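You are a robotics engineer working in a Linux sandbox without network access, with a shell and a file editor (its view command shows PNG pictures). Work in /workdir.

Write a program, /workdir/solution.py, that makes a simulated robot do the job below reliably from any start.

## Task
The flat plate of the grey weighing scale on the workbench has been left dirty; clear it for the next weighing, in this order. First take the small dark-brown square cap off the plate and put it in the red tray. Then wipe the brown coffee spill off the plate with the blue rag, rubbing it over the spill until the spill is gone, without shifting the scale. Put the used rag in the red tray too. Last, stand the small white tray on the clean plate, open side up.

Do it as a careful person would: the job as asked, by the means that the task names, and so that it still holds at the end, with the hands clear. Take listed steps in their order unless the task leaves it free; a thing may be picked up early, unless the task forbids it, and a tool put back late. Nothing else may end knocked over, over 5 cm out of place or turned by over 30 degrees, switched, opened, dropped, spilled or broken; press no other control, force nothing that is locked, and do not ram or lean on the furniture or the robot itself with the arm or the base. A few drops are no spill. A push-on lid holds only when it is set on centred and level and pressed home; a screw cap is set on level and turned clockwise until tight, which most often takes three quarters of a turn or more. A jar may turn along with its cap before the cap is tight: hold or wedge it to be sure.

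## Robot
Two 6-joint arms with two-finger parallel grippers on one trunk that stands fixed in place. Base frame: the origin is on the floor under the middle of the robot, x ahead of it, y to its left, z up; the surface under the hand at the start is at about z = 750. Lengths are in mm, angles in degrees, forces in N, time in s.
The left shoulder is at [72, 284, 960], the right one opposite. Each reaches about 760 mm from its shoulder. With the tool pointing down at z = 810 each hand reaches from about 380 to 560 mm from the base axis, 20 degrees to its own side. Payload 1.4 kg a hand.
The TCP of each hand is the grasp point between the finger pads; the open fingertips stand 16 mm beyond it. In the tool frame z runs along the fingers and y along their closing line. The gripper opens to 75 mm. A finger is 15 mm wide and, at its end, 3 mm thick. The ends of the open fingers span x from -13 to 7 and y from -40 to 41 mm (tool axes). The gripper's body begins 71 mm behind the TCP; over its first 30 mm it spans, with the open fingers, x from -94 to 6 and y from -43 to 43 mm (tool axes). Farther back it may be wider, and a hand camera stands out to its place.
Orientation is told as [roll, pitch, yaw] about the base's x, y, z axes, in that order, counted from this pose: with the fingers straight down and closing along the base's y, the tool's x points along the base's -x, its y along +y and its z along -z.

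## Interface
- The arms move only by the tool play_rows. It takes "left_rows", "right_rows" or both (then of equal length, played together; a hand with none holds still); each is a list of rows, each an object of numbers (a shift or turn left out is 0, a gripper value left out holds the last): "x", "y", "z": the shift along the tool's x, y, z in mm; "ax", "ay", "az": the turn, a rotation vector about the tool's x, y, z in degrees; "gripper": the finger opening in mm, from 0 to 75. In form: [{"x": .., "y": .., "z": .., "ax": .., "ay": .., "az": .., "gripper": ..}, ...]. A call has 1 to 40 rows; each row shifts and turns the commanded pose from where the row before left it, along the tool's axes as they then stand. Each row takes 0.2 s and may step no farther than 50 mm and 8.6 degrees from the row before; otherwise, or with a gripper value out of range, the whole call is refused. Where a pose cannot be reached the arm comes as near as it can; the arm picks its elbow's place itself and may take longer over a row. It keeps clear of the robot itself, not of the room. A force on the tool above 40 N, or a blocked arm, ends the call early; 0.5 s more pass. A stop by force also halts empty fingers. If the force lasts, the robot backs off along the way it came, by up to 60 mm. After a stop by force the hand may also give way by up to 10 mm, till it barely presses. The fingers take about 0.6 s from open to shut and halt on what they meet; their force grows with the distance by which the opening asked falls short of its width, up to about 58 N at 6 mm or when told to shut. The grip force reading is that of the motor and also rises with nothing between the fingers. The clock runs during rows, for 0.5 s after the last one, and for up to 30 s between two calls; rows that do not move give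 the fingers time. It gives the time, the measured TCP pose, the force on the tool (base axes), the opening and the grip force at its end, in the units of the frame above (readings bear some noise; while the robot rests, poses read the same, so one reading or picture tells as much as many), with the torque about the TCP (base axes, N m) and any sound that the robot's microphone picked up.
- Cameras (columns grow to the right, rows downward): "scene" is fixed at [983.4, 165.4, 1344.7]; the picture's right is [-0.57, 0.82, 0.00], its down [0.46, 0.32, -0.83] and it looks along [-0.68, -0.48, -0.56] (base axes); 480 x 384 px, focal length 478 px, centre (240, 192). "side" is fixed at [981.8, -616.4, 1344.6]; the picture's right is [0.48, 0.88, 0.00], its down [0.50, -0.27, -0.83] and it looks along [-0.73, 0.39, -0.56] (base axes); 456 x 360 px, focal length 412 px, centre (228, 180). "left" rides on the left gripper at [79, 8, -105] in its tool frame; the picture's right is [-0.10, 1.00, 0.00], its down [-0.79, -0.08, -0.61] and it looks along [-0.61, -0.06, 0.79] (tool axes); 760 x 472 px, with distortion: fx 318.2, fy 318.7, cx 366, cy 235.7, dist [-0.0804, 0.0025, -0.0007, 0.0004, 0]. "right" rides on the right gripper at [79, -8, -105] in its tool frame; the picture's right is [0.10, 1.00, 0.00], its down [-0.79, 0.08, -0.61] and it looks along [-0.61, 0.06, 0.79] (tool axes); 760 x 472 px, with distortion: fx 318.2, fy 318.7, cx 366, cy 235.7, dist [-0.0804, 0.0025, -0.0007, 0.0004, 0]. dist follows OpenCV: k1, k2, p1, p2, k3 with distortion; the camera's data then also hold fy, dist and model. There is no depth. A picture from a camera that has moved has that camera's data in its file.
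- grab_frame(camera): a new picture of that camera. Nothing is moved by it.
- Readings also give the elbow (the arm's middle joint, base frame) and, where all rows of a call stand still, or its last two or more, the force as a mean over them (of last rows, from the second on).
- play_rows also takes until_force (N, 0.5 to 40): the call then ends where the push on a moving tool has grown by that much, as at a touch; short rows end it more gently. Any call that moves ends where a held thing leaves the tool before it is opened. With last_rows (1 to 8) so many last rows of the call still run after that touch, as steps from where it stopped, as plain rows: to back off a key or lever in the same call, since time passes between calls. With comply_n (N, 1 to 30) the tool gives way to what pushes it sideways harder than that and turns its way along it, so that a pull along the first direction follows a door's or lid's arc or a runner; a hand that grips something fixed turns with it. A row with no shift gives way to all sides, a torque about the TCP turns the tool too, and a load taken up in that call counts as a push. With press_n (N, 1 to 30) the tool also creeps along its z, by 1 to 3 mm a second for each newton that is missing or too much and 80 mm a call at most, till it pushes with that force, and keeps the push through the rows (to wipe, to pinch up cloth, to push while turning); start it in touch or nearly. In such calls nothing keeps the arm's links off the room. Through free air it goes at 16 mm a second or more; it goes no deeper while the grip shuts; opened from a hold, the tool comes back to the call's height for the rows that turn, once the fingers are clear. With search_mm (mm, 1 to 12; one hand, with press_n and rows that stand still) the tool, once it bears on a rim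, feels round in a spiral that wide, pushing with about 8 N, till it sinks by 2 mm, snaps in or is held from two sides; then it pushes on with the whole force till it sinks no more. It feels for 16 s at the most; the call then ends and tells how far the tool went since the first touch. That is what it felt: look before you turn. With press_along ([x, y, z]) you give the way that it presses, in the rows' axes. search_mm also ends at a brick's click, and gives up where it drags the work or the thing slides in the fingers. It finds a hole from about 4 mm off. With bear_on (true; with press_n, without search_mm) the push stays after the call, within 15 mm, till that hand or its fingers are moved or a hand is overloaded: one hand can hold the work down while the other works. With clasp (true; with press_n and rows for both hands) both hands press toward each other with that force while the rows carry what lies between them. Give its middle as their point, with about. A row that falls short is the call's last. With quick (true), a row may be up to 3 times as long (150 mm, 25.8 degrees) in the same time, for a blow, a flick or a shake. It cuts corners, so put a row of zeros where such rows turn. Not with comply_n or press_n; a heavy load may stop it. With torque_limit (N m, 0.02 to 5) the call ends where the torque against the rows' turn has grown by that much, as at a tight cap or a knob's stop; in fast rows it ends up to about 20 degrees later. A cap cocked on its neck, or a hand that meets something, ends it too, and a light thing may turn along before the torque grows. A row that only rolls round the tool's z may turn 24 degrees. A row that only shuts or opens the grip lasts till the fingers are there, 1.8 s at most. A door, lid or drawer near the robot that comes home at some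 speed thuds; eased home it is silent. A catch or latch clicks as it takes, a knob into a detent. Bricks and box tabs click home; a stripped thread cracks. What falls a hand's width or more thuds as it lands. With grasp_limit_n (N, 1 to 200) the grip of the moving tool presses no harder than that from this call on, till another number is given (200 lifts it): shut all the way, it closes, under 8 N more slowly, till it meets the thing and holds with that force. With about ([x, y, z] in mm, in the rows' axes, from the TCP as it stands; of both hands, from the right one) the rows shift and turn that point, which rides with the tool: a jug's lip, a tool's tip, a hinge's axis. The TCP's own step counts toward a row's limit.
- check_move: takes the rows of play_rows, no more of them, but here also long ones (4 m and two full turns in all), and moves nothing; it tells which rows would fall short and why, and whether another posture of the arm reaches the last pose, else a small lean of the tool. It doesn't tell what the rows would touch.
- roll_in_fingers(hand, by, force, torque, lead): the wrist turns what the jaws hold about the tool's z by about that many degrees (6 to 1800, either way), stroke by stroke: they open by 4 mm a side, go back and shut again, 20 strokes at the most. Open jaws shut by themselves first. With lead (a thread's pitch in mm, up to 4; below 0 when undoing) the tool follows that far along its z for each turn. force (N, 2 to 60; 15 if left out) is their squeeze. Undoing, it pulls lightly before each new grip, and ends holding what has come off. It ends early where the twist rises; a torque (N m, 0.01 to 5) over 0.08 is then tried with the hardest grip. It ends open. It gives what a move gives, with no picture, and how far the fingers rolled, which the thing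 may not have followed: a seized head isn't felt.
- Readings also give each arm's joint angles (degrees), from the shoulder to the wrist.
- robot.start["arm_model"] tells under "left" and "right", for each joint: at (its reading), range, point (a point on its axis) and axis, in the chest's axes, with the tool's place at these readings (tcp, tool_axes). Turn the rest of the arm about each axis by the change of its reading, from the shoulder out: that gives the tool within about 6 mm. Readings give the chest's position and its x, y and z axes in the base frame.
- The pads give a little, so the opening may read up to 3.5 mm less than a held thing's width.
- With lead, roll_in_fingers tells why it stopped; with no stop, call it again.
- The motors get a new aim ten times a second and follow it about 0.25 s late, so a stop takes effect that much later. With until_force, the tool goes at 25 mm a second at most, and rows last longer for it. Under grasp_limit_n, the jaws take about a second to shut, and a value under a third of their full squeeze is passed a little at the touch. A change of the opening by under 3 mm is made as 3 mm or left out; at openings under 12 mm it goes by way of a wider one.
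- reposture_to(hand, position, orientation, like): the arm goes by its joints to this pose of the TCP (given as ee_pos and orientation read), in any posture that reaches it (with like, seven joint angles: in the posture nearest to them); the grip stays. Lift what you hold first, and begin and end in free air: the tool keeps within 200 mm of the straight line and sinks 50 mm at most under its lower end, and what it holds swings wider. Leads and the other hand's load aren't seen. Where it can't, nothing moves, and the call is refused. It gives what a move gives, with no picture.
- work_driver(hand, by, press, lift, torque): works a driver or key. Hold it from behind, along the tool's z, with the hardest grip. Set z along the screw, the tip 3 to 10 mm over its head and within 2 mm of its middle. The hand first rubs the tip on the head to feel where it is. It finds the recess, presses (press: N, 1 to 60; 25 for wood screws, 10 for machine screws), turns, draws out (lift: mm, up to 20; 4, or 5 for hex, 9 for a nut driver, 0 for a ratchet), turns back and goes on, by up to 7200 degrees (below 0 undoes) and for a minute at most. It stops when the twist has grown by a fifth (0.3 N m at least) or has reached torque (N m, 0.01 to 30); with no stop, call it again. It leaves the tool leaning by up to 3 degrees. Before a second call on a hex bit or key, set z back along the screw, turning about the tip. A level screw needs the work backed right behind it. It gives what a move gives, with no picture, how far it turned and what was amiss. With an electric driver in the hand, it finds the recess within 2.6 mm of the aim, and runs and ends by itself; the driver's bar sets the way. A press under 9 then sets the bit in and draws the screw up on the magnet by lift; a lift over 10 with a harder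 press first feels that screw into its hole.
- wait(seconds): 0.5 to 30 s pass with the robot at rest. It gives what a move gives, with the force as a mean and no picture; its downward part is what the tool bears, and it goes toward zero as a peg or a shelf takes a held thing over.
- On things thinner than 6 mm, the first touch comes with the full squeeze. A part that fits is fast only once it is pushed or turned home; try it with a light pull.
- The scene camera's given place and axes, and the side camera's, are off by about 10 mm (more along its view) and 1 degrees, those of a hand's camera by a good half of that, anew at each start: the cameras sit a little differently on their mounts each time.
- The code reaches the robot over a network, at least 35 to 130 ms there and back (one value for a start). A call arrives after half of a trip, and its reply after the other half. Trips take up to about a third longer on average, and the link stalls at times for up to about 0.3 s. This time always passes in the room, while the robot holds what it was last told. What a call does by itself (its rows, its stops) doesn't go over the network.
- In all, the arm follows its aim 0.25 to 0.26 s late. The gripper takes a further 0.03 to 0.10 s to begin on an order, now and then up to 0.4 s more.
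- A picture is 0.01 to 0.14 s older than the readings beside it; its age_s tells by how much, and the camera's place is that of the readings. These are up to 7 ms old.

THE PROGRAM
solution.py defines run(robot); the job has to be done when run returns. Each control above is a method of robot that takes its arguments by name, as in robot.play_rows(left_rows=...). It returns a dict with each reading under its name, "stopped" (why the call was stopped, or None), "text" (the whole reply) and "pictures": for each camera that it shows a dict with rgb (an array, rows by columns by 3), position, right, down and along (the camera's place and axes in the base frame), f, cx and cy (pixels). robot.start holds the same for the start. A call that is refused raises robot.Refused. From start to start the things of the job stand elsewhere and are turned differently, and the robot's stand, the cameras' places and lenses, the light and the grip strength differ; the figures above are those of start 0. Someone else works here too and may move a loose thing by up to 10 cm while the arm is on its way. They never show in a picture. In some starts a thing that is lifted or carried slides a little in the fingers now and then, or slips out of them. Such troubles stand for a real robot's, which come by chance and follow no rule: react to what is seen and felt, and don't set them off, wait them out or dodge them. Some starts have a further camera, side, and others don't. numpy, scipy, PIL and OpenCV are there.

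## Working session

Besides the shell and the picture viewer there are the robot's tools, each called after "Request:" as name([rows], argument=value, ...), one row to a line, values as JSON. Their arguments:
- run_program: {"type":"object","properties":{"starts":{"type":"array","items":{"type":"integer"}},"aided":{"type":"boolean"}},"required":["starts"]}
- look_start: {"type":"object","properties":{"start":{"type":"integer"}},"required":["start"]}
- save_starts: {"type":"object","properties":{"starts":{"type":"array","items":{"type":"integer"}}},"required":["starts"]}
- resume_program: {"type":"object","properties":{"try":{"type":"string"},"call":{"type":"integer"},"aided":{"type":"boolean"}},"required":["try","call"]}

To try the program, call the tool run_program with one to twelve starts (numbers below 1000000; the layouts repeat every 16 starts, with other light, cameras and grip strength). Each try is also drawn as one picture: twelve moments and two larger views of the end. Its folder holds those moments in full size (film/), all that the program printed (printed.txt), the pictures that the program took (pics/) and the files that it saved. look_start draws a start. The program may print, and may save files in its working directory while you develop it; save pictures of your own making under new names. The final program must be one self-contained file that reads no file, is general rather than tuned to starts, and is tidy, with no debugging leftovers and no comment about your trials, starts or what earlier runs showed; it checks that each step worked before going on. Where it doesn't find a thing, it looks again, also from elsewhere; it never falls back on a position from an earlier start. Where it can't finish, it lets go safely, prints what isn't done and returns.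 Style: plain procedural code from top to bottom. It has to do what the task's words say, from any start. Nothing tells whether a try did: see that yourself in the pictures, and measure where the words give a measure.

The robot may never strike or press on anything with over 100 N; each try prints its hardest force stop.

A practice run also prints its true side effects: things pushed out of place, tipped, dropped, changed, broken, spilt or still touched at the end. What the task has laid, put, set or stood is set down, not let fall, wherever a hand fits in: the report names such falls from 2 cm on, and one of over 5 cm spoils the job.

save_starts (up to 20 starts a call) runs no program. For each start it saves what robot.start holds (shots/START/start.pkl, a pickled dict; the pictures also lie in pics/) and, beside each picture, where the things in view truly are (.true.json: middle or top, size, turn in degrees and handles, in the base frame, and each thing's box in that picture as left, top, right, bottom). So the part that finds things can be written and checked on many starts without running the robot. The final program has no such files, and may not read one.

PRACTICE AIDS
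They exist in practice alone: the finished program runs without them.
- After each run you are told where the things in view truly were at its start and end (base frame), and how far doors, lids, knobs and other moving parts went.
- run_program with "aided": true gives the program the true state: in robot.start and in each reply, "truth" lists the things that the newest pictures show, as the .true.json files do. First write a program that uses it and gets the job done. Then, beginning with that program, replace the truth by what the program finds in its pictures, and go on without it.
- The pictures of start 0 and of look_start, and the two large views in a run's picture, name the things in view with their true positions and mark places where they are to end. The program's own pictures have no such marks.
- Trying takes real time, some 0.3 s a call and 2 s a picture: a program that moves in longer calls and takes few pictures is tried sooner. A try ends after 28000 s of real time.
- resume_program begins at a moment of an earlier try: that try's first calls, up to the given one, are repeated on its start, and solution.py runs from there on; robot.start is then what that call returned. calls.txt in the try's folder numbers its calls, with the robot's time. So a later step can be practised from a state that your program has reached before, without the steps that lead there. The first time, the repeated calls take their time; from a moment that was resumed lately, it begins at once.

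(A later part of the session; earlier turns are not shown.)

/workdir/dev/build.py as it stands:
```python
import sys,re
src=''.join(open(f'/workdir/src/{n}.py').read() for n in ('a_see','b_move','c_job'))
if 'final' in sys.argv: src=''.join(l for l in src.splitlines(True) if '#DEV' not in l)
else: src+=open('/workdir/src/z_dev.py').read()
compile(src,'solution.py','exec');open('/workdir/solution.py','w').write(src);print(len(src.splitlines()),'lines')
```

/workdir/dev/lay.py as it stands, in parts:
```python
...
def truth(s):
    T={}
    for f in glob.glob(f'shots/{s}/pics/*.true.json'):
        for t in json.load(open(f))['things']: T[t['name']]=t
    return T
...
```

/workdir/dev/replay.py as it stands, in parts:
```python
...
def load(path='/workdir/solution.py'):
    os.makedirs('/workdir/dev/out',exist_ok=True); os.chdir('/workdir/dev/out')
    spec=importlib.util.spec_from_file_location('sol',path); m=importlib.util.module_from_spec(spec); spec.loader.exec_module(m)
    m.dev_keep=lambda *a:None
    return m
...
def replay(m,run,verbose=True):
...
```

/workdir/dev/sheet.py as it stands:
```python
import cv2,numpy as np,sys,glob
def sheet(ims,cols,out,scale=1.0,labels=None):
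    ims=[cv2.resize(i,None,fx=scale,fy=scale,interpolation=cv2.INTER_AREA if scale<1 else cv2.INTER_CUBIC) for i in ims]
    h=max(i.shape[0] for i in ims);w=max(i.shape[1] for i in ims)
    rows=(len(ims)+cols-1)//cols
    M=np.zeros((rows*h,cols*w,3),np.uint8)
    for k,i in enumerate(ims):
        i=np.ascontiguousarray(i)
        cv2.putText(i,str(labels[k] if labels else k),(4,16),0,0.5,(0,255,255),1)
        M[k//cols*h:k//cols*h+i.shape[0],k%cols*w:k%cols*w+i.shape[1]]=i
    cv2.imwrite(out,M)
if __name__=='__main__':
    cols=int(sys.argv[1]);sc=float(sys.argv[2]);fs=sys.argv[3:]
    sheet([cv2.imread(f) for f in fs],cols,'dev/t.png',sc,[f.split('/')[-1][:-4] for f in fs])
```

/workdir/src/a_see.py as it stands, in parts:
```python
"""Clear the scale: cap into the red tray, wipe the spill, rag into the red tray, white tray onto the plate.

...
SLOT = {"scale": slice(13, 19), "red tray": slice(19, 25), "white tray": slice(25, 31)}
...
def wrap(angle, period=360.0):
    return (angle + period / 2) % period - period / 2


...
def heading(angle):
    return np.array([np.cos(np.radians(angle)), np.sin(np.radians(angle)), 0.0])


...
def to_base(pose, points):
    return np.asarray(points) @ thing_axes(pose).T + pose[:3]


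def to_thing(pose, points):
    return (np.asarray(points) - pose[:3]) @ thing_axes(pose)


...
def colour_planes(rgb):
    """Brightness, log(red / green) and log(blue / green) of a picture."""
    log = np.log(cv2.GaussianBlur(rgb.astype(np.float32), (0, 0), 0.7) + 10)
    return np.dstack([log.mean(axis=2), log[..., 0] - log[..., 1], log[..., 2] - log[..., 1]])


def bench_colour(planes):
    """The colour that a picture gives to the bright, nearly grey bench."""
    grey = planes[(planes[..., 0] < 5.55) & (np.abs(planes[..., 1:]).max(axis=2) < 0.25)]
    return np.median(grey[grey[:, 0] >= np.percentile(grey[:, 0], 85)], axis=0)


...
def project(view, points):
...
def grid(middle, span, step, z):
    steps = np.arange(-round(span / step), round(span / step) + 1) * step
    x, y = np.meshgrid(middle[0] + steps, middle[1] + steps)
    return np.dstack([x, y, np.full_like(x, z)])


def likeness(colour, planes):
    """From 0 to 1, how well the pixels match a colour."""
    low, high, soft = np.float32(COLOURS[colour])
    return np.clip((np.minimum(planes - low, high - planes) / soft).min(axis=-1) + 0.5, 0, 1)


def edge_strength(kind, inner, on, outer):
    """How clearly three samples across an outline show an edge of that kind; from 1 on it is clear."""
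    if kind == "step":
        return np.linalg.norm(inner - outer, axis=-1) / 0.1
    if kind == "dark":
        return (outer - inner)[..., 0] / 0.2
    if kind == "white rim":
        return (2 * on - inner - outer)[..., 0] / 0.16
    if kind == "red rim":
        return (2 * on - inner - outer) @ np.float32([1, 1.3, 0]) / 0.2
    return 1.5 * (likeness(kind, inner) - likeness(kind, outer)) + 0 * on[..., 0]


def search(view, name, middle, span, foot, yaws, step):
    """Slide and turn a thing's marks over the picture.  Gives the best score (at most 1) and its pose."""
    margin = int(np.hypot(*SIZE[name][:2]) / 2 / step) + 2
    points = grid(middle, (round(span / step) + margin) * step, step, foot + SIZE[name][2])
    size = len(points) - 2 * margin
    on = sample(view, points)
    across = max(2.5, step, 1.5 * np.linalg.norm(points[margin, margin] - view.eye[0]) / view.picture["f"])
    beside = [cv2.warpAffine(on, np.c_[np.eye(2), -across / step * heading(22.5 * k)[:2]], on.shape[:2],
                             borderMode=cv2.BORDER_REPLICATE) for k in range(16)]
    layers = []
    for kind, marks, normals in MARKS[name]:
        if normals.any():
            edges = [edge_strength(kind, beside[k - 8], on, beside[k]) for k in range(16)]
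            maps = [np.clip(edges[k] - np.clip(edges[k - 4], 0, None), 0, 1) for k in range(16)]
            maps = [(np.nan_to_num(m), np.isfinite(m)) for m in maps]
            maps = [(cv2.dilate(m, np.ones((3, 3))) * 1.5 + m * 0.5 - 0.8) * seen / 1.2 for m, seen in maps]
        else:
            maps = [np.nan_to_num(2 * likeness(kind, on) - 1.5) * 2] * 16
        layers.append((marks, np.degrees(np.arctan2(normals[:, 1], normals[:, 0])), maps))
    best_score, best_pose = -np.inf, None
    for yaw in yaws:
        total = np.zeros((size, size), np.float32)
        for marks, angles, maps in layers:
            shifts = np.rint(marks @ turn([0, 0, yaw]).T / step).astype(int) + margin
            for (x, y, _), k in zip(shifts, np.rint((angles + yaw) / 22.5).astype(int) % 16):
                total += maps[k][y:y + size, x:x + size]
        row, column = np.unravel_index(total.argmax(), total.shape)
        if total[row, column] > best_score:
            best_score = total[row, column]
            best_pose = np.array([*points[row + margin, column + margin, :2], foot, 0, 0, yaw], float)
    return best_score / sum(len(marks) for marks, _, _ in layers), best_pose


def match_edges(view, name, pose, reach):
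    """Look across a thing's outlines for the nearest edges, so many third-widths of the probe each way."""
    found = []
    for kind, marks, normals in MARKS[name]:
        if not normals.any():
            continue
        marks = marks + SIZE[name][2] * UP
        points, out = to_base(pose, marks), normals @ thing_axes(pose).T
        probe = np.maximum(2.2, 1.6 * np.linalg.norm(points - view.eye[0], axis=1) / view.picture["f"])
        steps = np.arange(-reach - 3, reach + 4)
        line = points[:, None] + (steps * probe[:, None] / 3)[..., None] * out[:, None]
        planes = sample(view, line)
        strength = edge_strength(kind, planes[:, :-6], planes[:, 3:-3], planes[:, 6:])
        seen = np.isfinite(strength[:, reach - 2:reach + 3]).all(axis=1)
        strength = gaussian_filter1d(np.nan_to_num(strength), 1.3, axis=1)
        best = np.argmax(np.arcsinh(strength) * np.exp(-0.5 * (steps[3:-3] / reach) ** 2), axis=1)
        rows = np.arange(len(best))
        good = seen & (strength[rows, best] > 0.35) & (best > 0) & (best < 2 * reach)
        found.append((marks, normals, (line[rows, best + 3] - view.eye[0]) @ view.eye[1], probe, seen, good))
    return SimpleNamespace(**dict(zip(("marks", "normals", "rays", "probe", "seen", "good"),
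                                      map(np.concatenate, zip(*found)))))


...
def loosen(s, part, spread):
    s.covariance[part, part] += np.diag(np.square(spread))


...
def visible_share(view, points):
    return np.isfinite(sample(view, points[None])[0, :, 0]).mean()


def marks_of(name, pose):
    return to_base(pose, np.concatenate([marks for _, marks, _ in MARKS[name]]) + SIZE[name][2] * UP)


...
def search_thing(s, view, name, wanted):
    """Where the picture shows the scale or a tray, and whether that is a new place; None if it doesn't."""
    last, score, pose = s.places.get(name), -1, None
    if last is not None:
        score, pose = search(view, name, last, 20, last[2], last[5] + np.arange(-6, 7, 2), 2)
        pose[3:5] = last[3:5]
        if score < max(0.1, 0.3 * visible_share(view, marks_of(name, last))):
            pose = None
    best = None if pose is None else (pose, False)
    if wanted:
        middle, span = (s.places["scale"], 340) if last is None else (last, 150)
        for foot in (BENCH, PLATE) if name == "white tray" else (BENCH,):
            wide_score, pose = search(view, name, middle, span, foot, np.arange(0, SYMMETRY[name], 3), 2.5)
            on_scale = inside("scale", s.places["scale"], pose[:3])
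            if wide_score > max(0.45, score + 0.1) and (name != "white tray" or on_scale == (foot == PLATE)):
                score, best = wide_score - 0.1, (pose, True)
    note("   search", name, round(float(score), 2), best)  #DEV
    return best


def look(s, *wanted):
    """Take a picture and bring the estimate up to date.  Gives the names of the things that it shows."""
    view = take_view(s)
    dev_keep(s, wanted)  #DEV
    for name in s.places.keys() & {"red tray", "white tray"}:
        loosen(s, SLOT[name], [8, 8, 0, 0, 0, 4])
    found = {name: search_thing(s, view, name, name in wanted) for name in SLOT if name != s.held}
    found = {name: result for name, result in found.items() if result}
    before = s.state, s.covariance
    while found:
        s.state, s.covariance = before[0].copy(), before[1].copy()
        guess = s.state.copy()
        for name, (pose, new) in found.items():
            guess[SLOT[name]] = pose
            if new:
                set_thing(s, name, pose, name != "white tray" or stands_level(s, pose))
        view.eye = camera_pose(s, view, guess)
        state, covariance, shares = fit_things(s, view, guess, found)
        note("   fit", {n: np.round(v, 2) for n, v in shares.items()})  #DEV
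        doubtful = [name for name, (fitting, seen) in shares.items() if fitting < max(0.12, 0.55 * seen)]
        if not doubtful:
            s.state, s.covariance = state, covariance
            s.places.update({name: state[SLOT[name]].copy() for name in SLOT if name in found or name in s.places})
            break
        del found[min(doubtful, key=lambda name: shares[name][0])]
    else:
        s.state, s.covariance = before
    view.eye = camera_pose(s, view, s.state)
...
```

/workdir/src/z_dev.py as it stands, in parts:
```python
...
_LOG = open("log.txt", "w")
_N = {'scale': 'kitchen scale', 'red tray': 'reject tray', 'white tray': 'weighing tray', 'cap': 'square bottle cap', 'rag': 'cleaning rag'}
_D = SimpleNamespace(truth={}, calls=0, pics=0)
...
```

```bash
cd /workdir && cat > dev/ed.py <<'E'
A,B,C,Z=['/workdir/src/%s.py'%n for n in('a_see','b_move','c_job','z_dev')]
def sub(f,a,b,n=1):
    t=open(f).read(); assert t.count(a)>=1,(f,a); assert n==0 or t.count(a)==n,(f,a,t.count(a)); open(f,'w').write(t.replace(a,b))
def between(f,a,b,new):
    t=open(f).read(); i=t.index(a); j=t.index(b,i+1) if b else len(t); open(f,'w').write(t[:i]+new+t[j:])
E
cp -r src dev/src_v1; python3 - <<'E'
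import sys;sys.path.insert(0,'dev')
from ed import *
between(A,"def edge_strength(","def search(",'''def edge_strength(kind, deep, inner, on, outer, far):
    """How clearly five samples across an outline show an edge of that kind; from 1 on it is clear."""
    if kind == "step":
        across, before, after = (np.linalg.norm(change, axis=-1) for change in (inner - outer, deep - inner, outer - far))
        return (across - 0.8 * (before + after)) / 0.1
    if kind == "dark":
        return (outer - inner)[..., 0] / 0.2
    if kind == "white rim":
        return (2 * on - inner - outer)[..., 0] / 0.16
    if kind == "red rim":
        return (2 * on - inner - outer) @ np.float32([1, 1.3, 0]) / 0.2
    return 1.5 * (likeness(kind, inner) - likeness(kind, outer)) + 0 * on[..., 0]


''')
sub(A,'''    beside = [cv2.warpAffine(on, np.c_[np.eye(2), -across / step * heading(22.5 * k)[:2]], on.shape[:2],
                             borderMode=cv2.BORDER_REPLICATE) for k in range(16)]
''','''    near, far = ([cv2.warpAffine(on, np.c_[np.eye(2), -distance / step * heading(22.5 * k)[:2]], on.shape[:2],
                                 borderMode=cv2.BORDER_REPLICATE) for k in range(16)] for distance in (across, 2 * across))
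''')
sub(A,"edge_strength(kind, beside[k - 8], on, beside[k])","edge_strength(kind, far[k - 8], near[k - 8], on, near[k], far[k])")
sub(A,'''    best_score, best_pose = -np.inf, None
    for yaw in yaws:
        total = np.zeros((size, size), np.float32)
''','''    count = sum(len(marks) for marks, _, _ in layers)
    astray = np.linalg.norm(grid((0, 0), span, step, 0), axis=2).astype(np.float32) / span
    best_score, best_pose = -np.inf, None
    for yaw in yaws:
        total = -0.03 * count * astray
''')
sub(A,"    size = len(points) - 2 * margin\n","    size = len(points) - 2 * margin\n")
sub(A,"return best_score / sum(len(marks) for marks, _, _ in layers), best_pose","return best_score / count, best_pose")
sub(A,"steps = np.arange(-reach - 3, reach + 4)","steps = np.arange(-reach - 6, reach + 7)")
sub(A,"edge_strength(kind, planes[:, :-6], planes[:, 3:-3], planes[:, 6:])","edge_strength(kind, *(planes[:, k:k + 2 * reach + 1] for k in range(0, 13, 3)))")
sub(A,"steps[3:-3]","steps[6:-6]")
sub(A,"line[rows, best + 3]","line[rows, best + 6]")
sub(A,"loosen(s, SLOT[name], [8, 8, 0, 0, 0, 4])","loosen(s, SLOT[name], [3, 3, 0, 0, 0, 1.5])")
sub(A,"max(0.12, 0.55 * seen)","max(0.12, 0.5 * seen)")
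E
python3 dev/build.py; time python3 dev/replay.py 010_start0 010_start2 | cut -c1-230 | sed 's/dq \[[^]]*\]//; s/array//g'
```

```text
1316 lines
== 010_start0
10 jump [ 0.1  0.  -0. ] [ 0.1 -0.   0. ]  s0.69/0.74 {}
11 jump [-0. -0.  0.] [ 0.1 -0.   0. ]  s0.70/0.75 {}
15 jump [-0.   0.9  0.7] [-0.6 -0.1 -1. ]  s0.28/0.30 r0.81/0.81 {'r': ([ 0.9, -0.2])}
16 jump [0.  0.  0.1] [-0.   0.1  0.1]  s0.29/0.32 r0.81/0.81 {'r': ([ 0.9, -0.4])}
20 jump [ 1.3  0.6 -2.6] [-0.   0.3  0. ]  s0.63/0.68 {}
21 jump [ 0.2 -0.1 -0.1] [-0.  0. -0.]  s0.63/0.68 {}
25 jump [ 3.4 -4.5 -0. ] [-0.4 -0.7 -1.1]  s0.54/0.82 {}
30 jump [ 1.  -0.6  0.1] [-0.1 -0.3 -0.1]  s0.40/0.77 {}
35 jump [ 0.8 -1.3 -0.1] [-0.2 -0.1 -0.3]  s0.44/0.66 {}
40 jump [-0.8  0.7 -1. ] [-0.1  0.1 -0.1]  s0.52/0.77 {}
46 jump [ 2.7 -0.7  2.9] [ 0.2 -0.2 -0.1]  s0.42/0.65 r0.76/0.76 {'r': ([-0.5,  1.7])}
51 jump [-1.2 -1.3 -0.6] [-0.5  0.4  0.7]  s0.38/0.42 r0.48/0.55 {'r': ([-0.8,  1.3])}
61 jump [-0.2  0.5  0. ] [-0.1  0.1  0.3]  s0.45/0.49 r0.58/0.58 {'r': ([-1.1,  1.7])}
62 jump [ 0.1  0.1 -0. ] [-0.1  0.   0. ]  s0.45/0.49 r0.58/0.58 {'r': ([-1.2,  1.7])}
66 jump [0.4 2.2 0.6] [-0.  -0.1 -0.3]  s0.68/0.70 {}
67 jump [-0.1  0.4 -0. ] [-0.1  0.1  0. ]  s0.68/0.70 {}
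71 jump [ 1.5 -0.3  0. ] [ 0.4 -0.3 -0.1]  s0.50/0.54 r0.71/0.71 {'r': ([ 0.2, -0.5])}
75 jump [-1.   0.3 -0.3] [ 0.2  0.3 -0.3]  s0.21/0.21 r0.71/0.71 {'r': ([-0.3, -1.2])}
81 jump [-0.   0.2  0.7] [ 0.  -0.1  0. ]  r0.63/0.63 {'r': ([-0.4, -1.1])}
83 jump [-0.3  0.1 -0.1] [-0.   0.1  0. ]  r0.48/0.48 {'r': ([-0.2, -0.9])}
93 jump [ 1.4  0.8 -0.6] [-0.   0.1  0.1]  s0.44/0.48 r0.98/1.00 {'r': ([-0.6, -1.9])}
97 jump [-1.3 -4.4  1.3] [-0.1 -0.1  0.1]  s0.72/0.72 {}
108 jump [-0.1  1.1  0.1] [ 0.1 -0.   0.2]  s0.70/0.71 {}
112 jump [-0.  -2.4 -1.1] [-0.1  0.  -0.4]  s0.49/0.62 {}
113 jump [-0.1  0.2 -0.1] [-0. -0. -0.]  s0.50/0.61 {}
117 jump [-0.3  3.2  1.5] [ 0.1 -0.   0.3]  s0.73/0.73 {}
128 jump [ 0.1 -0.4 -0.1] [-0.1 -0.   0. ]  s0.70/0.70 {}
132 jump [ 1.1 -0.4  2.1] [ 0.   0.1 -0.5]  s0.15/0.15 r0.97/0.97 {'r': ([ 0. , -1.8])}
136 jump [ 0.6  0.7 -0.2] [0.4 0.4 0.3]  s0.36/0.37 r0.56/0.56 {'r': ([-1.7, -0.9])}
147 jump [ 0.9 -1.5 -1.5] [-0.3  0.1 -0.1]  s0.49/0.52 r0.71/0.71 {'r': ([-0.4, -1. ])}
148 jump [ 0.3  0.2 -0.3] [ 0.1  0.1 -0. ]  s0.49/0.52 r0.73/0.73 {'r': ([-0.7, -1.2])}
152 jump [-0.4  2.3 -0.2] [-0.3  0.   0.6]  s0.52/0.71 {}
153 jump [ 0.2  0.2 -0.3] [-0.  -0.2 -0.1]  s0.54/0.71 w0.97/1.00 {'w': ([-1.9, -0.1])}
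154 jump [ 0.1  0.1 -0.2] [-0. -0. -0.]  s0.52/0.71 w0.98/1.00 {'w': ([-2. , -0.1])}
158 jump [-0.9  0.3  3.1] [ 0.  0. -0.]  s0.35/0.43 w0.81/0.81 {'w': ([-1.5, -0.9])}
163 jump [-1.1 -3.5 -0.2] [ 0.   0.1 -0.3]  s0.24/0.32 w0.81/0.86 {'w': ([-1.6, -0.6])}
167 jump [-0.7 -2.3  0.7] [-0.2  0.1 -0.5]  s0.15/0.20 w0.70/0.83 {'w': ([-1.5,  1.9])}
173 jump [ 0.4  1.1 -0.2] [ 0.1 -0.1  0. ]  s0.17/0.25 {}
178 jump [4.2 1.2 1.1] [0.  0.4 0.7]  s0.56/0.85 r0.15/0.15 {'r': ([-0.2, -1.2])}
190 jump [0.3 0.4 0.3] [0.4 0.3 0.2]  s0.81/0.94 r0.27/0.27 w0.73/0.73 {'w': ([-0.9, -0.7]), 'r': ([-0.2, -0.8])}
== 010_start2
9 jump [-0.   0.1 -0.5] [ 0.2 -0.  -0.1]  s0.92/0.98 {}
10 jump [-0.   0.1 -0.1] [ 0.1 -0.  -0. ]  s0.90/0.97 {}
14 jump [-3.  -0.3  2.4] [0.4 0.1 0.4]  r0.66/0.68 {'r': ([ -5.3, -13.5])}
15 jump [-0. -0.  0.] [-0.1 -0.  -0.1]  r0.68/0.68 {'r': ([ -5. , -13.4])}
16 jump [ 0.1  0.  -0. ] [-0. -0.  0.]  r0.68/0.68 {'r': ([ -5.1, -13.4])}
20 jump [-3.1 -0.6 -0.8] [-0.9  0.5 -1.4]  s0.66/0.69 r0.31/0.31 {'r': ([ 0.2, -1. ])}
26 jump [ 0.8 -0.8 -0. ] [-0.   0.1 -0. ]  s0.67/0.72 r0.26/0.26 {'r': ([ 0.4, -0.8])}
28 jump [ 0.3 -0.9  0.4] [-0.2  0.1  0.1]  s0.62/0.65 r0.24/0.24 {'r': ([ 0.6, -0.1])}
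35 jump [-0.4  1.2 -0.4] [0.1 0.1 0.2]  s0.75/0.80 r0.29/0.29 {'r': ([ 0.5, -0.2])}
40 jump [-2.9 -2.4 -1.3] [-0.1  0.1 -0.8]  s0.49/0.53 r0.45/0.50 {'r': ([-0.9, -0.8])}
50 jump [-0.3 -0.1  0.6] [-0.2  0.  -0. ]  s0.47/0.54 r0.42/0.42 {'r': ([-1.1,  0.3])}
51 jump [ 0.2 -0.1  0.2] [-0.1 -0.1 -0.1]  s0.47/0.54 r0.42/0.42 {'r': ([-1. ,  0.4])}
55 jump [3.1 1.8 0.9] [-0.3 -0.7  0.4]  s0.73/0.75 {}
56 jump [-0.1  0.4 -0.1] [-0.1  0.   0.1]  s0.72/0.75 {}
60 jump [ 3.2 -2.8 -0. ] [-0.  -0.6 -0.6]  s0.73/0.78 r0.56/0.56 {'r': ([ 0.2, -0.9])}
63 jump [-0.5  0.5  1.3] [ 0.3  0.4 -0.3]  s0.18/0.19 r0.23/0.23 {'r': ([ 0.3, -1.4])}
69 jump [0.  0.3 0.5] [ 0.1  0.  -0.4]  s0.15/0.16 r0.27/0.27 {'r': ([-1.4, -3.2])}
72 jump [ 7.2 -1.2  1.8] [-0.1 -1.1  0.9]  s0.16/0.24 r0.44/0.45 {'r': ([-9.3, -2.8])}
75 jump [ 0.5 -0.7 -2.4] [-0.   0.1 -0.2]  s0.09/0.17 r0.68/0.68 | r0.68/0.68 {'r': ([-9.1, -4.4])}
76 jump [-0.1 -0.  -0.5] [-0.   0.1 -0. ]  s0.07/0.19 r0.68/0.68 | r0.68/0.68 {'r': ([-9. , -4.5])}
77 jump [-0.1 -0.  -0.2] [ 0.   0.1 -0. ]  s0.07/0.22 r0.68/0.68 | r0.68/0.68 {'r': ([-8.7, -4.4])}
80 jump [ 5.4 -1.2  2.7] [-0.3 -0.4  1. ]  s0.14/0.21 r0.42/0.42 {'r': ([-15.5,  -1.8])}
85 jump [ 0.3 -0.1  0.6] [-0.   0.  -0.1]  s0.07/0.14 r0.40/0.40 | r0.39/0.39 {'r': ([-14.4,  -2.3])}
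88 jump [ 2.6 -0.5  0.7] [-0.2 -0.3  0. ]  s0.15/0.23 r0.47/0.47 {'r': ([-19. ,  -2.5])}
92 jump [ 1.2 -0.5 -1.3] [-0.1  0.1 -0. ]  s0.10/0.15 r0.69/0.69 | r0.69/0.69 {'r': ([-18.,  -4.])}
93 jump [-0.2  0.  -0.2] [ 0.   0.2 -0. ]  s0.06/0.16 r0.69/0.69 | r0.69/0.69 {'r': ([-17.3,  -3.9])}
96 jump [-6.1 -0.6 -1.7] [ 0.2  1.  -1.2]  s0.16/0.24 r0.68/0.68 {'r': ([-10.2,  -1.9])}
97 jump [-16.  -34.6  -0.3] [-0.   0.6 -9.4]  s0.19/0.20 r0.68/0.69 {'r': ([-1.1, -1.6])}
101 jump [-0.3  0.5 -0.4] [0.2 0.1 0. ]  s0.19/0.19 r0.26/0.26 {'r': ([-0.7, -2. ])}
107 jump [0.3 0.5 1.1] [-0.1 -0.3 -0.2]  s0.17/0.18 r0.27/0.27 {'r': ([-1.6, -2.3])}
real	0m41.941s
user	0m41.760s
sys	0m0.383s
```

```bash
cd /workdir && cat > dev/show.py <<'E'
import sys;sys.path.insert(0,'/workdir/dev')
from replay import *
m=load()
run=sys.argv[1];want=list(map(int,sys.argv[2:]))
old=m.dev_look
def dl(s,found):
    if m._D.calls not in want: return
    v=s.view;im=cv2.resize(v.picture['rgb'][...,::-1],None,fx=2,fy=2,interpolation=cv2.INTER_CUBIC)
    for name in m.SLOT:
        if name not in s.places: continue
        e=m.match_edges(v,name,s.places[name],6)
        for u,ok in zip(m.project(v,m.to_base(s.places[name],e.marks)),e.seen):
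            if ok: cv2.circle(im,tuple(np.rint(u*2+.5).astype(int).tolist()),2,(0,255,0) if name in found else (0,255,255),-1)
        for u,ok in zip(m.project(v,e.rays@v.eye[1].T+v.eye[0]),e.good):
            if ok: cv2.circle(im,tuple(np.rint(u*2+.5).astype(int).tolist()),1,(255,0,255),-1)
    cv2.imwrite(f'/workdir/dev/out/w{m._D.calls:03d}.png',im[:700,200:1400])
m.dev_look=dl
replay(m,run,False)
E
python3 dev/show.py 010_start2 14 72 75 96; python3 dev/sheet.py 2 0.7 dev/out/w014.png dev/out/w072.png dev/out/w075.png dev/out/w096.png
```

```text
(no output)
```

View /workdir/dev/t.png

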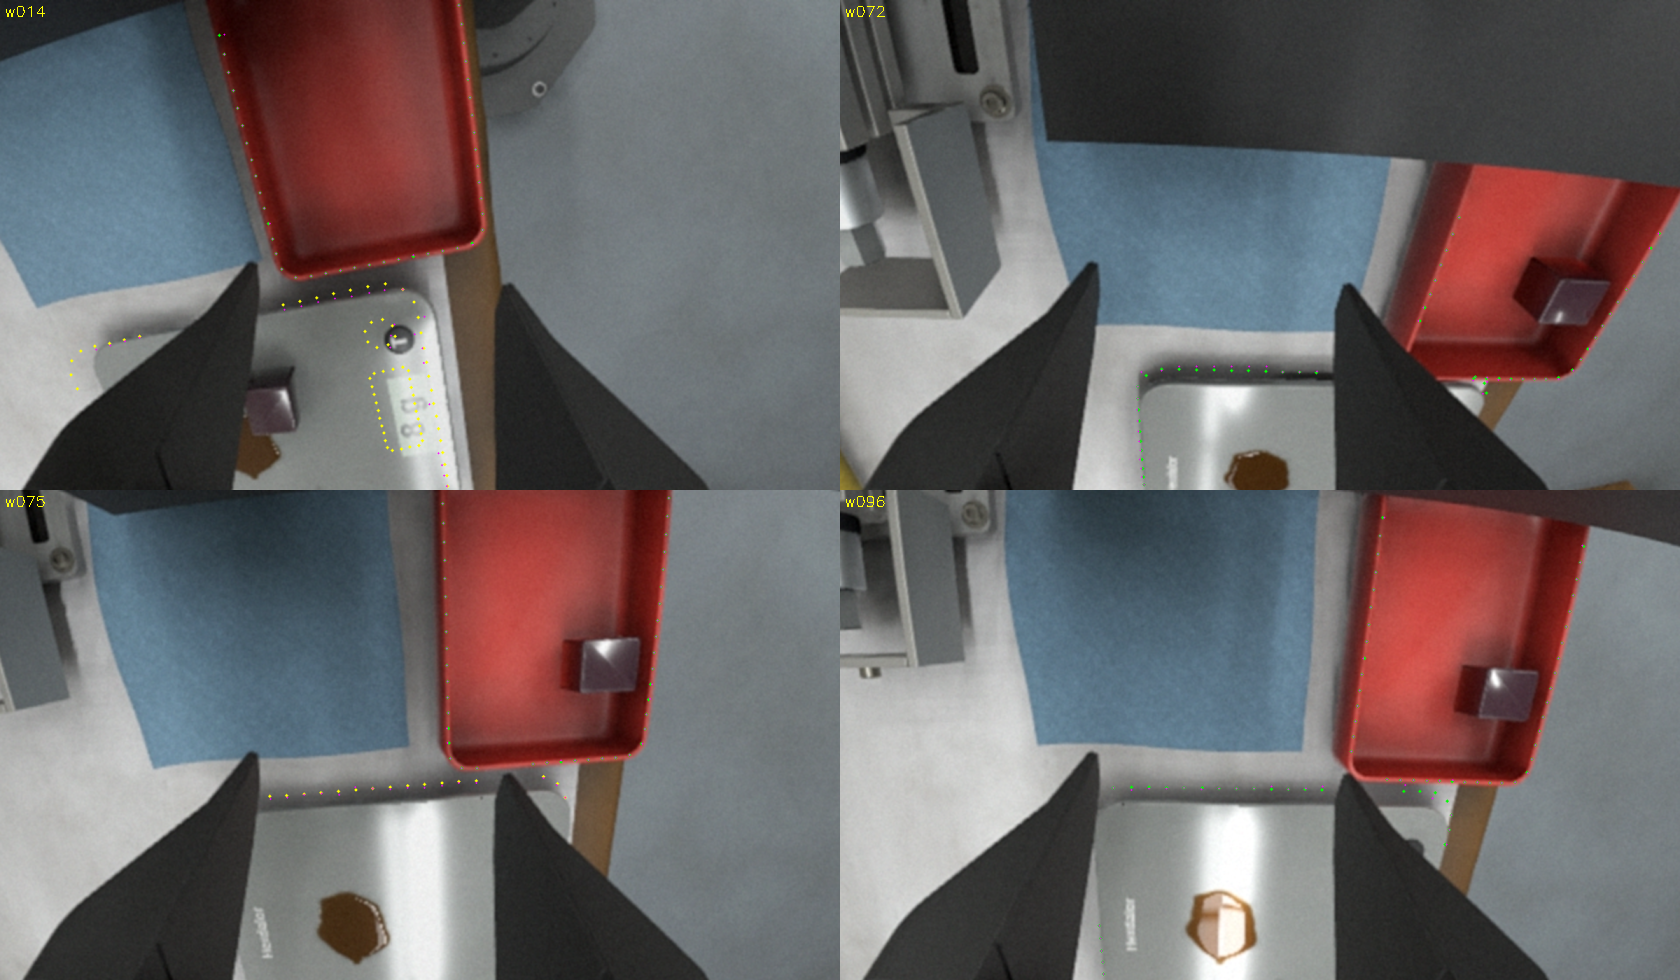

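```bash
cd /workdir && python3 - <<'E'
import sys;sys.path.insert(0,'dev')
from ed import *
between(A,"def edge_strength(","    if kind == \"dark\":",'''def edge_strength(kind, facing, deep, inner, on, outer, far):
    """How clearly five samples across an outline show an edge of that kind; from 1 on it is clear.

    A step has to be sharp, unlike a shadow; where the side wall faces the camera, it is darker than the top."""
    if kind == "step":
        across, before, after = (np.linalg.norm(change, axis=-1) for change in (inner - outer, deep - inner, outer - far))
        return (np.where(facing, (inner - outer)[..., 0], across) - 0.8 * (before + after)) / 0.1
''')
sub(A,'''            edges = [edge_strength(kind, far[k - 8], near[k - 8], on, near[k], far[k]) for k in range(16)]
''','''            edges = [edge_strength(kind, (view.eye[0] - points) @ heading(22.5 * k) > 0,
                                   far[k - 8], near[k - 8], on, near[k], far[k]) for k in range(16)]
''')
sub(A,'''        strength = edge_strength(kind, *(''','''        facing = ((view.eye[0] - points) * out).sum(axis=1, keepdims=True) > 0
        strength = edge_strength(kind, facing, *(''')
sub(A,'''        if score < max(0.1, 0.3 * visible_share(view, marks_of(name, last))):
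''','''        seen = visible_share(view, marks_of(name, last))
        if seen < 0.15 or score < (0 if name == "scale" else 0.3 * seen):
''')
E
python3 dev/build.py; time python3 dev/replay.py 010_start0 010_start2 010_start15| cut -c1-230 | sed 's/dq \[[^]]*\]//; s/array//g' | awk 'NR%2==0 || /==/'
```

```text
1321 lines
== 010_start0
10 jump [-0. -0.  0.] [ 0.1 -0.   0. ]  s0.69/0.74 {}
15 jump [0.  0.9 0.8] [-0.6 -0.  -1. ]  s0.27/0.30 r0.81/0.81 {'r': ([ 1.2, -0.2])}
20 jump [ 2.   0.6 -2.6] [ 0.   0.2 -0. ]  s0.63/0.67 {}
25 jump [ 3.3 -4.4 -0.2] [-0.4 -0.7 -1.1]  s0.53/0.82 {}
35 jump [ 0.8 -1.3 -0.1] [-0.2 -0.1 -0.3]  s0.44/0.66 {}
46 jump [ 2.7 -0.6  2.7] [ 0.2 -0.2 -0. ]  s0.43/0.65 r0.76/0.76 {'r': ([-0.4,  1.6])}
61 jump [-0.2  0.5  0. ] [-0.1  0.1  0.3]  s0.44/0.49 r0.56/0.56 {'r': ([-1.1,  1.5])}
66 jump [0.6 2.4 0.7] [-0.1 -0.2 -0.3]  s0.69/0.70 {}
71 jump [ 1.2 -0.2 -0.1] [ 0.4 -0.3 -0.1]  s0.49/0.53 r0.71/0.71 {'r': ([ 0.2, -0.6])}
81 jump [0.1 0.2 0.6] [ 0.  -0.1  0. ]  r0.63/0.63 {'r': ([-0.5, -0.8])}
93 jump [ 0.9  0.6 -0.6] [-0.   0.   0.2]  s0.41/0.46 r1.00/1.00 {'r': ([-0.6, -1.5])}
108 jump [ 0.   1.2 -0.1] [0.1 0.  0.3]  s0.70/0.71 {}
113 jump [-0.1  0.2 -0.1] [-0. -0. -0.]  s0.51/0.61 {}
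128 jump [ 0.1 -0.4 -0.1] [-0.1 -0.   0. ]  s0.70/0.70 {}
136 jump [ 0.8  0.7 -0.1] [0.3 0.3 0.2]  s0.36/0.37 r0.56/0.56 {'r': ([-1.5, -1.1])}
148 jump [ 0.3  0.1 -0.3] [ 0.1  0.1 -0. ]  s0.48/0.52 r0.73/0.73 {'r': ([-0.7, -1.2])}
153 jump [ 0.3  0.2 -0.3] [-0.  -0.2 -0. ]  s0.54/0.71 w0.98/1.00 {'w': ([-1.8,  0.1])}
158 jump [-0.6  0.5  3.2] [-0.  0. -0.]  s0.36/0.43 w0.81/0.81 {'w': ([-1.6, -0.9])}
167 jump [-0.6 -1.9  0.6] [-0.1  0.1 -0.5]  s0.15/0.20 w0.70/0.83 {'w': ([-1.1,  1.9])}
178 jump [4.  1.3 1. ] [-0.   0.4  0.7]  s0.56/0.85 r0.15/0.15 {'r': ([-0.2, -1.2])}
== 010_start2
10 jump [-0.   0.  -0.1] [ 0.1  0.  -0. ]  s0.89/0.97 {}
15 jump [-0.5 -0.1  0.1] [0.  0.1 0.2]  s0.39/0.60 r0.66/0.66 {'r': ([ 0.9, -1.7])}
20 jump [ 1.2  2.  -2.6] [ 0.2  0.2 -0.3]  s0.65/0.69 r0.31/0.31 {'r': ([ 0.6, -0.4])}
28 jump [ 0.3 -1.1  0.4] [-0.2  0.1  0. ]  s0.61/0.66 r0.24/0.24 {'r': ([0.6, 0.5])}
40 jump [-1.7 -1.  -0.9] [ 0.   0.  -0.4]  s0.50/0.53 r0.44/0.48 {'r': ([-0.9,  0.1])}
51 jump [ 0.2 -0.   0.1] [-0.1 -0.1 -0.1]  s0.47/0.54 r0.42/0.42 {'r': ([-1. ,  0.7])}
56 jump [-0.3  0.4  0. ] [-0.1  0.   0. ]  s0.71/0.75 {}
63 jump [-0.2  0.2  1.1] [ 0.3  0.3 -0.2]  s0.18/0.20 r0.23/0.23 {'r': ([ 0.3, -1.3])}
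72 jump [ 0.4 -0.   0.2] [0.1 0.1 0.2]  s0.19/0.20 r0.40/0.40 {'r': ([-1. , -3.6])}
76 jump [ 0.   0.  -0.3] [-0.  0. -0.]  s0.12/0.12 r0.66/0.66 | r0.66/0.66 {'r': ([-1.1, -2.7])}
80 jump [0.3 0.3 0.4] [0.1 0.1 0.4]  s0.16/0.18 r0.32/0.32 {'r': ([-1.3, -2.8])}
88 jump [ 0.2 -0.8  0.3] [ 0.   0.  -0.1]  s0.19/0.21 r0.34/0.34 {'r': ([-0.8, -2.7])}
93 jump [ 0.1 -0.  -0.2] [-0.  0. -0.]  s0.11/0.11 r0.66/0.66 | r0.66/0.66 {'r': ([-1. , -2.2])}
97 jump [-0.3  0.   0.3] [-0.1  0.   0.1]  s0.20/0.21 r0.65/0.65 {'r': ([ 0.6, -1.1])}
107 jump [-0.2  0.6  0.7] [ 0.1 -0.2 -0.4]  s0.15/0.18 r0.34/0.34 {'r': ([-1.5, -2.8])}
== 010_start15
9 jump [-0.4 -0.1  0.5] [ 0.   0.2 -0. ]  s0.67/0.97 w0.89/1.00 {'w': ([-2.4, -0.3])}
15 jump [-7.4 -0.7  8.1] [-0.5 -0.8 -1.2]  s0.64/0.69 r0.81/0.82 w0.97/1.00 {'w': ([-2. ,  0.2]), 'r': ([1. , 0.4])}
17 jump [-0.   0.1  0. ] [-0.  0.  0.]  s0.65/0.69 r0.81/0.82 w0.97/1.00 {'w': ([-1.9, -0. ]), 'r': ([1.2, 0.5])}
27 jump [ 0.5 -0.  -0.2] [-0.   0.   0.1]  s0.71/0.75 r0.52/0.52 {'r': ([0.5, 0.1])}
36 jump [-0.2  1.6 -0.3] [0.  0.1 0. ]  s0.60/0.66 r0.52/0.52 {'r': ([0.4, 0.1])}
49 jump [ 0.3 -0.1 -0.1] [-0.1 -0.   0.1]  s0.45/0.50 r0.74/0.74 {'r': ([-0.9,  1.4])}
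54 jump [-3.6  3.3  1.2] [0.1 0.4 0.1]  s0.85/0.90 w0.50/0.58 {'w': ([-1.5,  0.4])}
59 jump [1.8 1.3 0.1] [ 0.2 -0.3  0.2]  s0.49/0.54 r0.66/0.66 {'r': ([ 0.1, -0.8])}
68 jump [ 0.2 -1.  -0.2] [-0.  -0.1 -0.2]  s0.15/0.16 r0.61/0.61 {'r': ([-0.5, -1.3])}
81 jump [0.2 0.2 0.1] [0.1 0.2 0.2]  s0.49/0.55 r1.00/1.00 {'r': ([-0.5, -1.5])}
96 jump [-0.1  1.8 -0.1] [0.1 0.1 0.3]  s0.74/0.75 w0.52/0.52 {'w': ([-1.4, -0.2])}
100 jump [-0.1  0.2 -0.3] [0.  0.1 0. ]  s0.58/0.59 w1.00/1.00 {'w': ([-0.5, -0.5])}
115 jump [0.5 1.4 0.5] [ 0.1 -0.1  0.1]  s0.75/0.75 w0.55/0.55 {'w': ([-1.2, -0.1])}
123 jump [ 1.5 -0.9  0.7] [-0.   0.1  0.1]  s0.36/0.41 r0.68/0.69 {'r': ([-1.3,  1.8])}
136 jump [ 0.1  0.  -0.2] [-0. -0. -0.]  s0.31/0.33 r0.76/0.77 {'r': ([-1.6,  2.3])}
141 jump [-0.1 -0.1 -0.1] [ 0.  0. -0.]  s0.63/0.66 w0.31/0.39 {'w': ([-0.5, -0.2])}
146 jump [-0.7 -3.7 -0.1] [-0.2  0.2 -0.3]  w0.81/0.81 {'w': ([-1.9, -1.7])}
153 jump [-0.6 -0.3 -0.4] [-0.4  0.   0.2]  w0.75/0.84 {'w': ([-3.1, -1.2])}
164 jump [3.6 3.6 2.8] [0.3 0.1 0.7]  s0.64/0.94 r0.19/0.19 {'r': ([-0.3,  2.5])}
real	1m3.957s
user	1m3.041s
sys	0m0.892s
```

```bash
cd /workdir && cat > dev/beam.py <<'E'
import sys;sys.path.insert(0,'/workdir/dev')
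from replay import *
m=load();rows=[]
def dl(s,found):
    v=s.view;n=m._D.calls
    sc=m._D.truth['kitchen scale'];rt=m._D.truth['reject tray']
    if 'red tray' not in found: return
    true=np.r_[rt['centre'][:2],750,0,0,0.];est=s.places['red tray'].copy();est[5]=m.wrap(est[5],180)
    T=lambda p:m.to_base(true,m.to_thing(est,p))
    pl=m.colour_planes(v.picture['rgb']);pl-=np.r_[m.bench_colour(pl)[0],s.tint]
    blue=m.likeness('blue',pl)>0.5
    pts=[]
    for x in range(200,560,10):
        col=np.where(blue[:200,x])[0]
        if len(col)>25 and col[0]>8 and pl[col[0]-6,x,0]<-0.9 and blue[col[0]:col[0]+15,x].all(): pts.append((x,col[0]-0.5))
    if len(pts)<4: return
    p=v.picture;K=np.array([[p['f'],0,p['cx']],[0,p['fy'],p['cy']],[0,0,1]])
    u=cv2.undistortPoints(np.array(pts,float)[:,None],K,np.array(p['dist'],float))[:,0]
    rays=np.c_[u,np.ones(len(u))]@v.eye[1].T
    o=T(v.eye[0]);d=T(v.eye[0]+rays)-o
    sl=np.median(d[:,0]/d[:,2])
    print(n,len(pts),'eye',o,'x at z=800,820,840,860,880:',np.array([o[0]+sl*(z-o[2]) for z in(800,820,840,860,880)]), 'first hit y at 860',(o+d[0]*(860-o[2])/d[0,2]))
m.dev_look=dl
replay(m,'010_start2',False)
E
python3 dev/beam.py
```

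```text
60 10 eye [ 215.3 -380.1 1006.7] x at z=800,820,840,860,880: [164.3 169.2 174.2 179.1 184. ] first hit y at 860 [ 171.8 -423.3  860. ]
63 24 eye [ 131.1 -403.2  946.8] x at z=800,820,840,860,880: [187.1 179.5 171.9 164.2 156.6] first hit y at 860 [ 157.3 -431.5  860. ]
69 24 eye [ 141.2 -402.3  907.6] x at z=800,820,840,860,880: [190.1 181.  171.9 162.8 153.7] first hit y at 860 [ 162.8 -422.   860. ]
72 24 eye [ 141.4 -403.1  960.2] x at z=800,820,840,860,880: [177.3 172.8 168.3 163.8 159.3] first hit y at 860 [ 146.5 -434.1  860. ]
75 4 eye [ 227.8 -329.5 1014.5] x at z=800,820,840,860,880: [164.2 170.1 176.  182.  187.9] first hit y at 860 [ 182.1 -394.1  860. ]
76 5 eye [ 227.5 -329.3 1014.4] x at z=800,820,840,860,880: [164.1 170.  175.9 181.8 187.8] first hit y at 860 [ 181.7 -393.9  860. ]
77 4 eye [ 227.6 -329.2 1014.3] x at z=800,820,840,860,880: [163.8 169.8 175.7 181.7 187.6] first hit y at 860 [ 181.5 -393.7  860. ]
80 27 eye [ 145.4 -403.5  942.5] x at z=800,820,840,860,880: [176.2 171.9 167.6 163.2 158.9] first hit y at 860 [ 163.4 -431.   860. ]
85 17 eye [ 140.8 -406.5  905.1] x at z=800,820,840,860,880: [190.2 180.8 171.4 162.  152.6] first hit y at 860 [ 162.  -423.4  860. ]
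88 24 eye [ 141.1 -405.8  957. ] x at z=800,820,840,860,880: [178.5 173.7 169.  164.2 159.5] first hit y at 860 [ 164.5 -433.   860. ]
101 25 eye [ 136.9 -407.3  943.2] x at z=800,820,840,860,880: [186.4 179.5 172.6 165.7 158.7] first hit y at 860 [ 151.4 -433.2  860. ]
107 29 eye [ 142.9 -406.6  907.6] x at z=800,820,840,860,880: [187.  178.8 170.6 162.4 154.2] first hit y at 860 [ 162.3 -424.   860. ]
```

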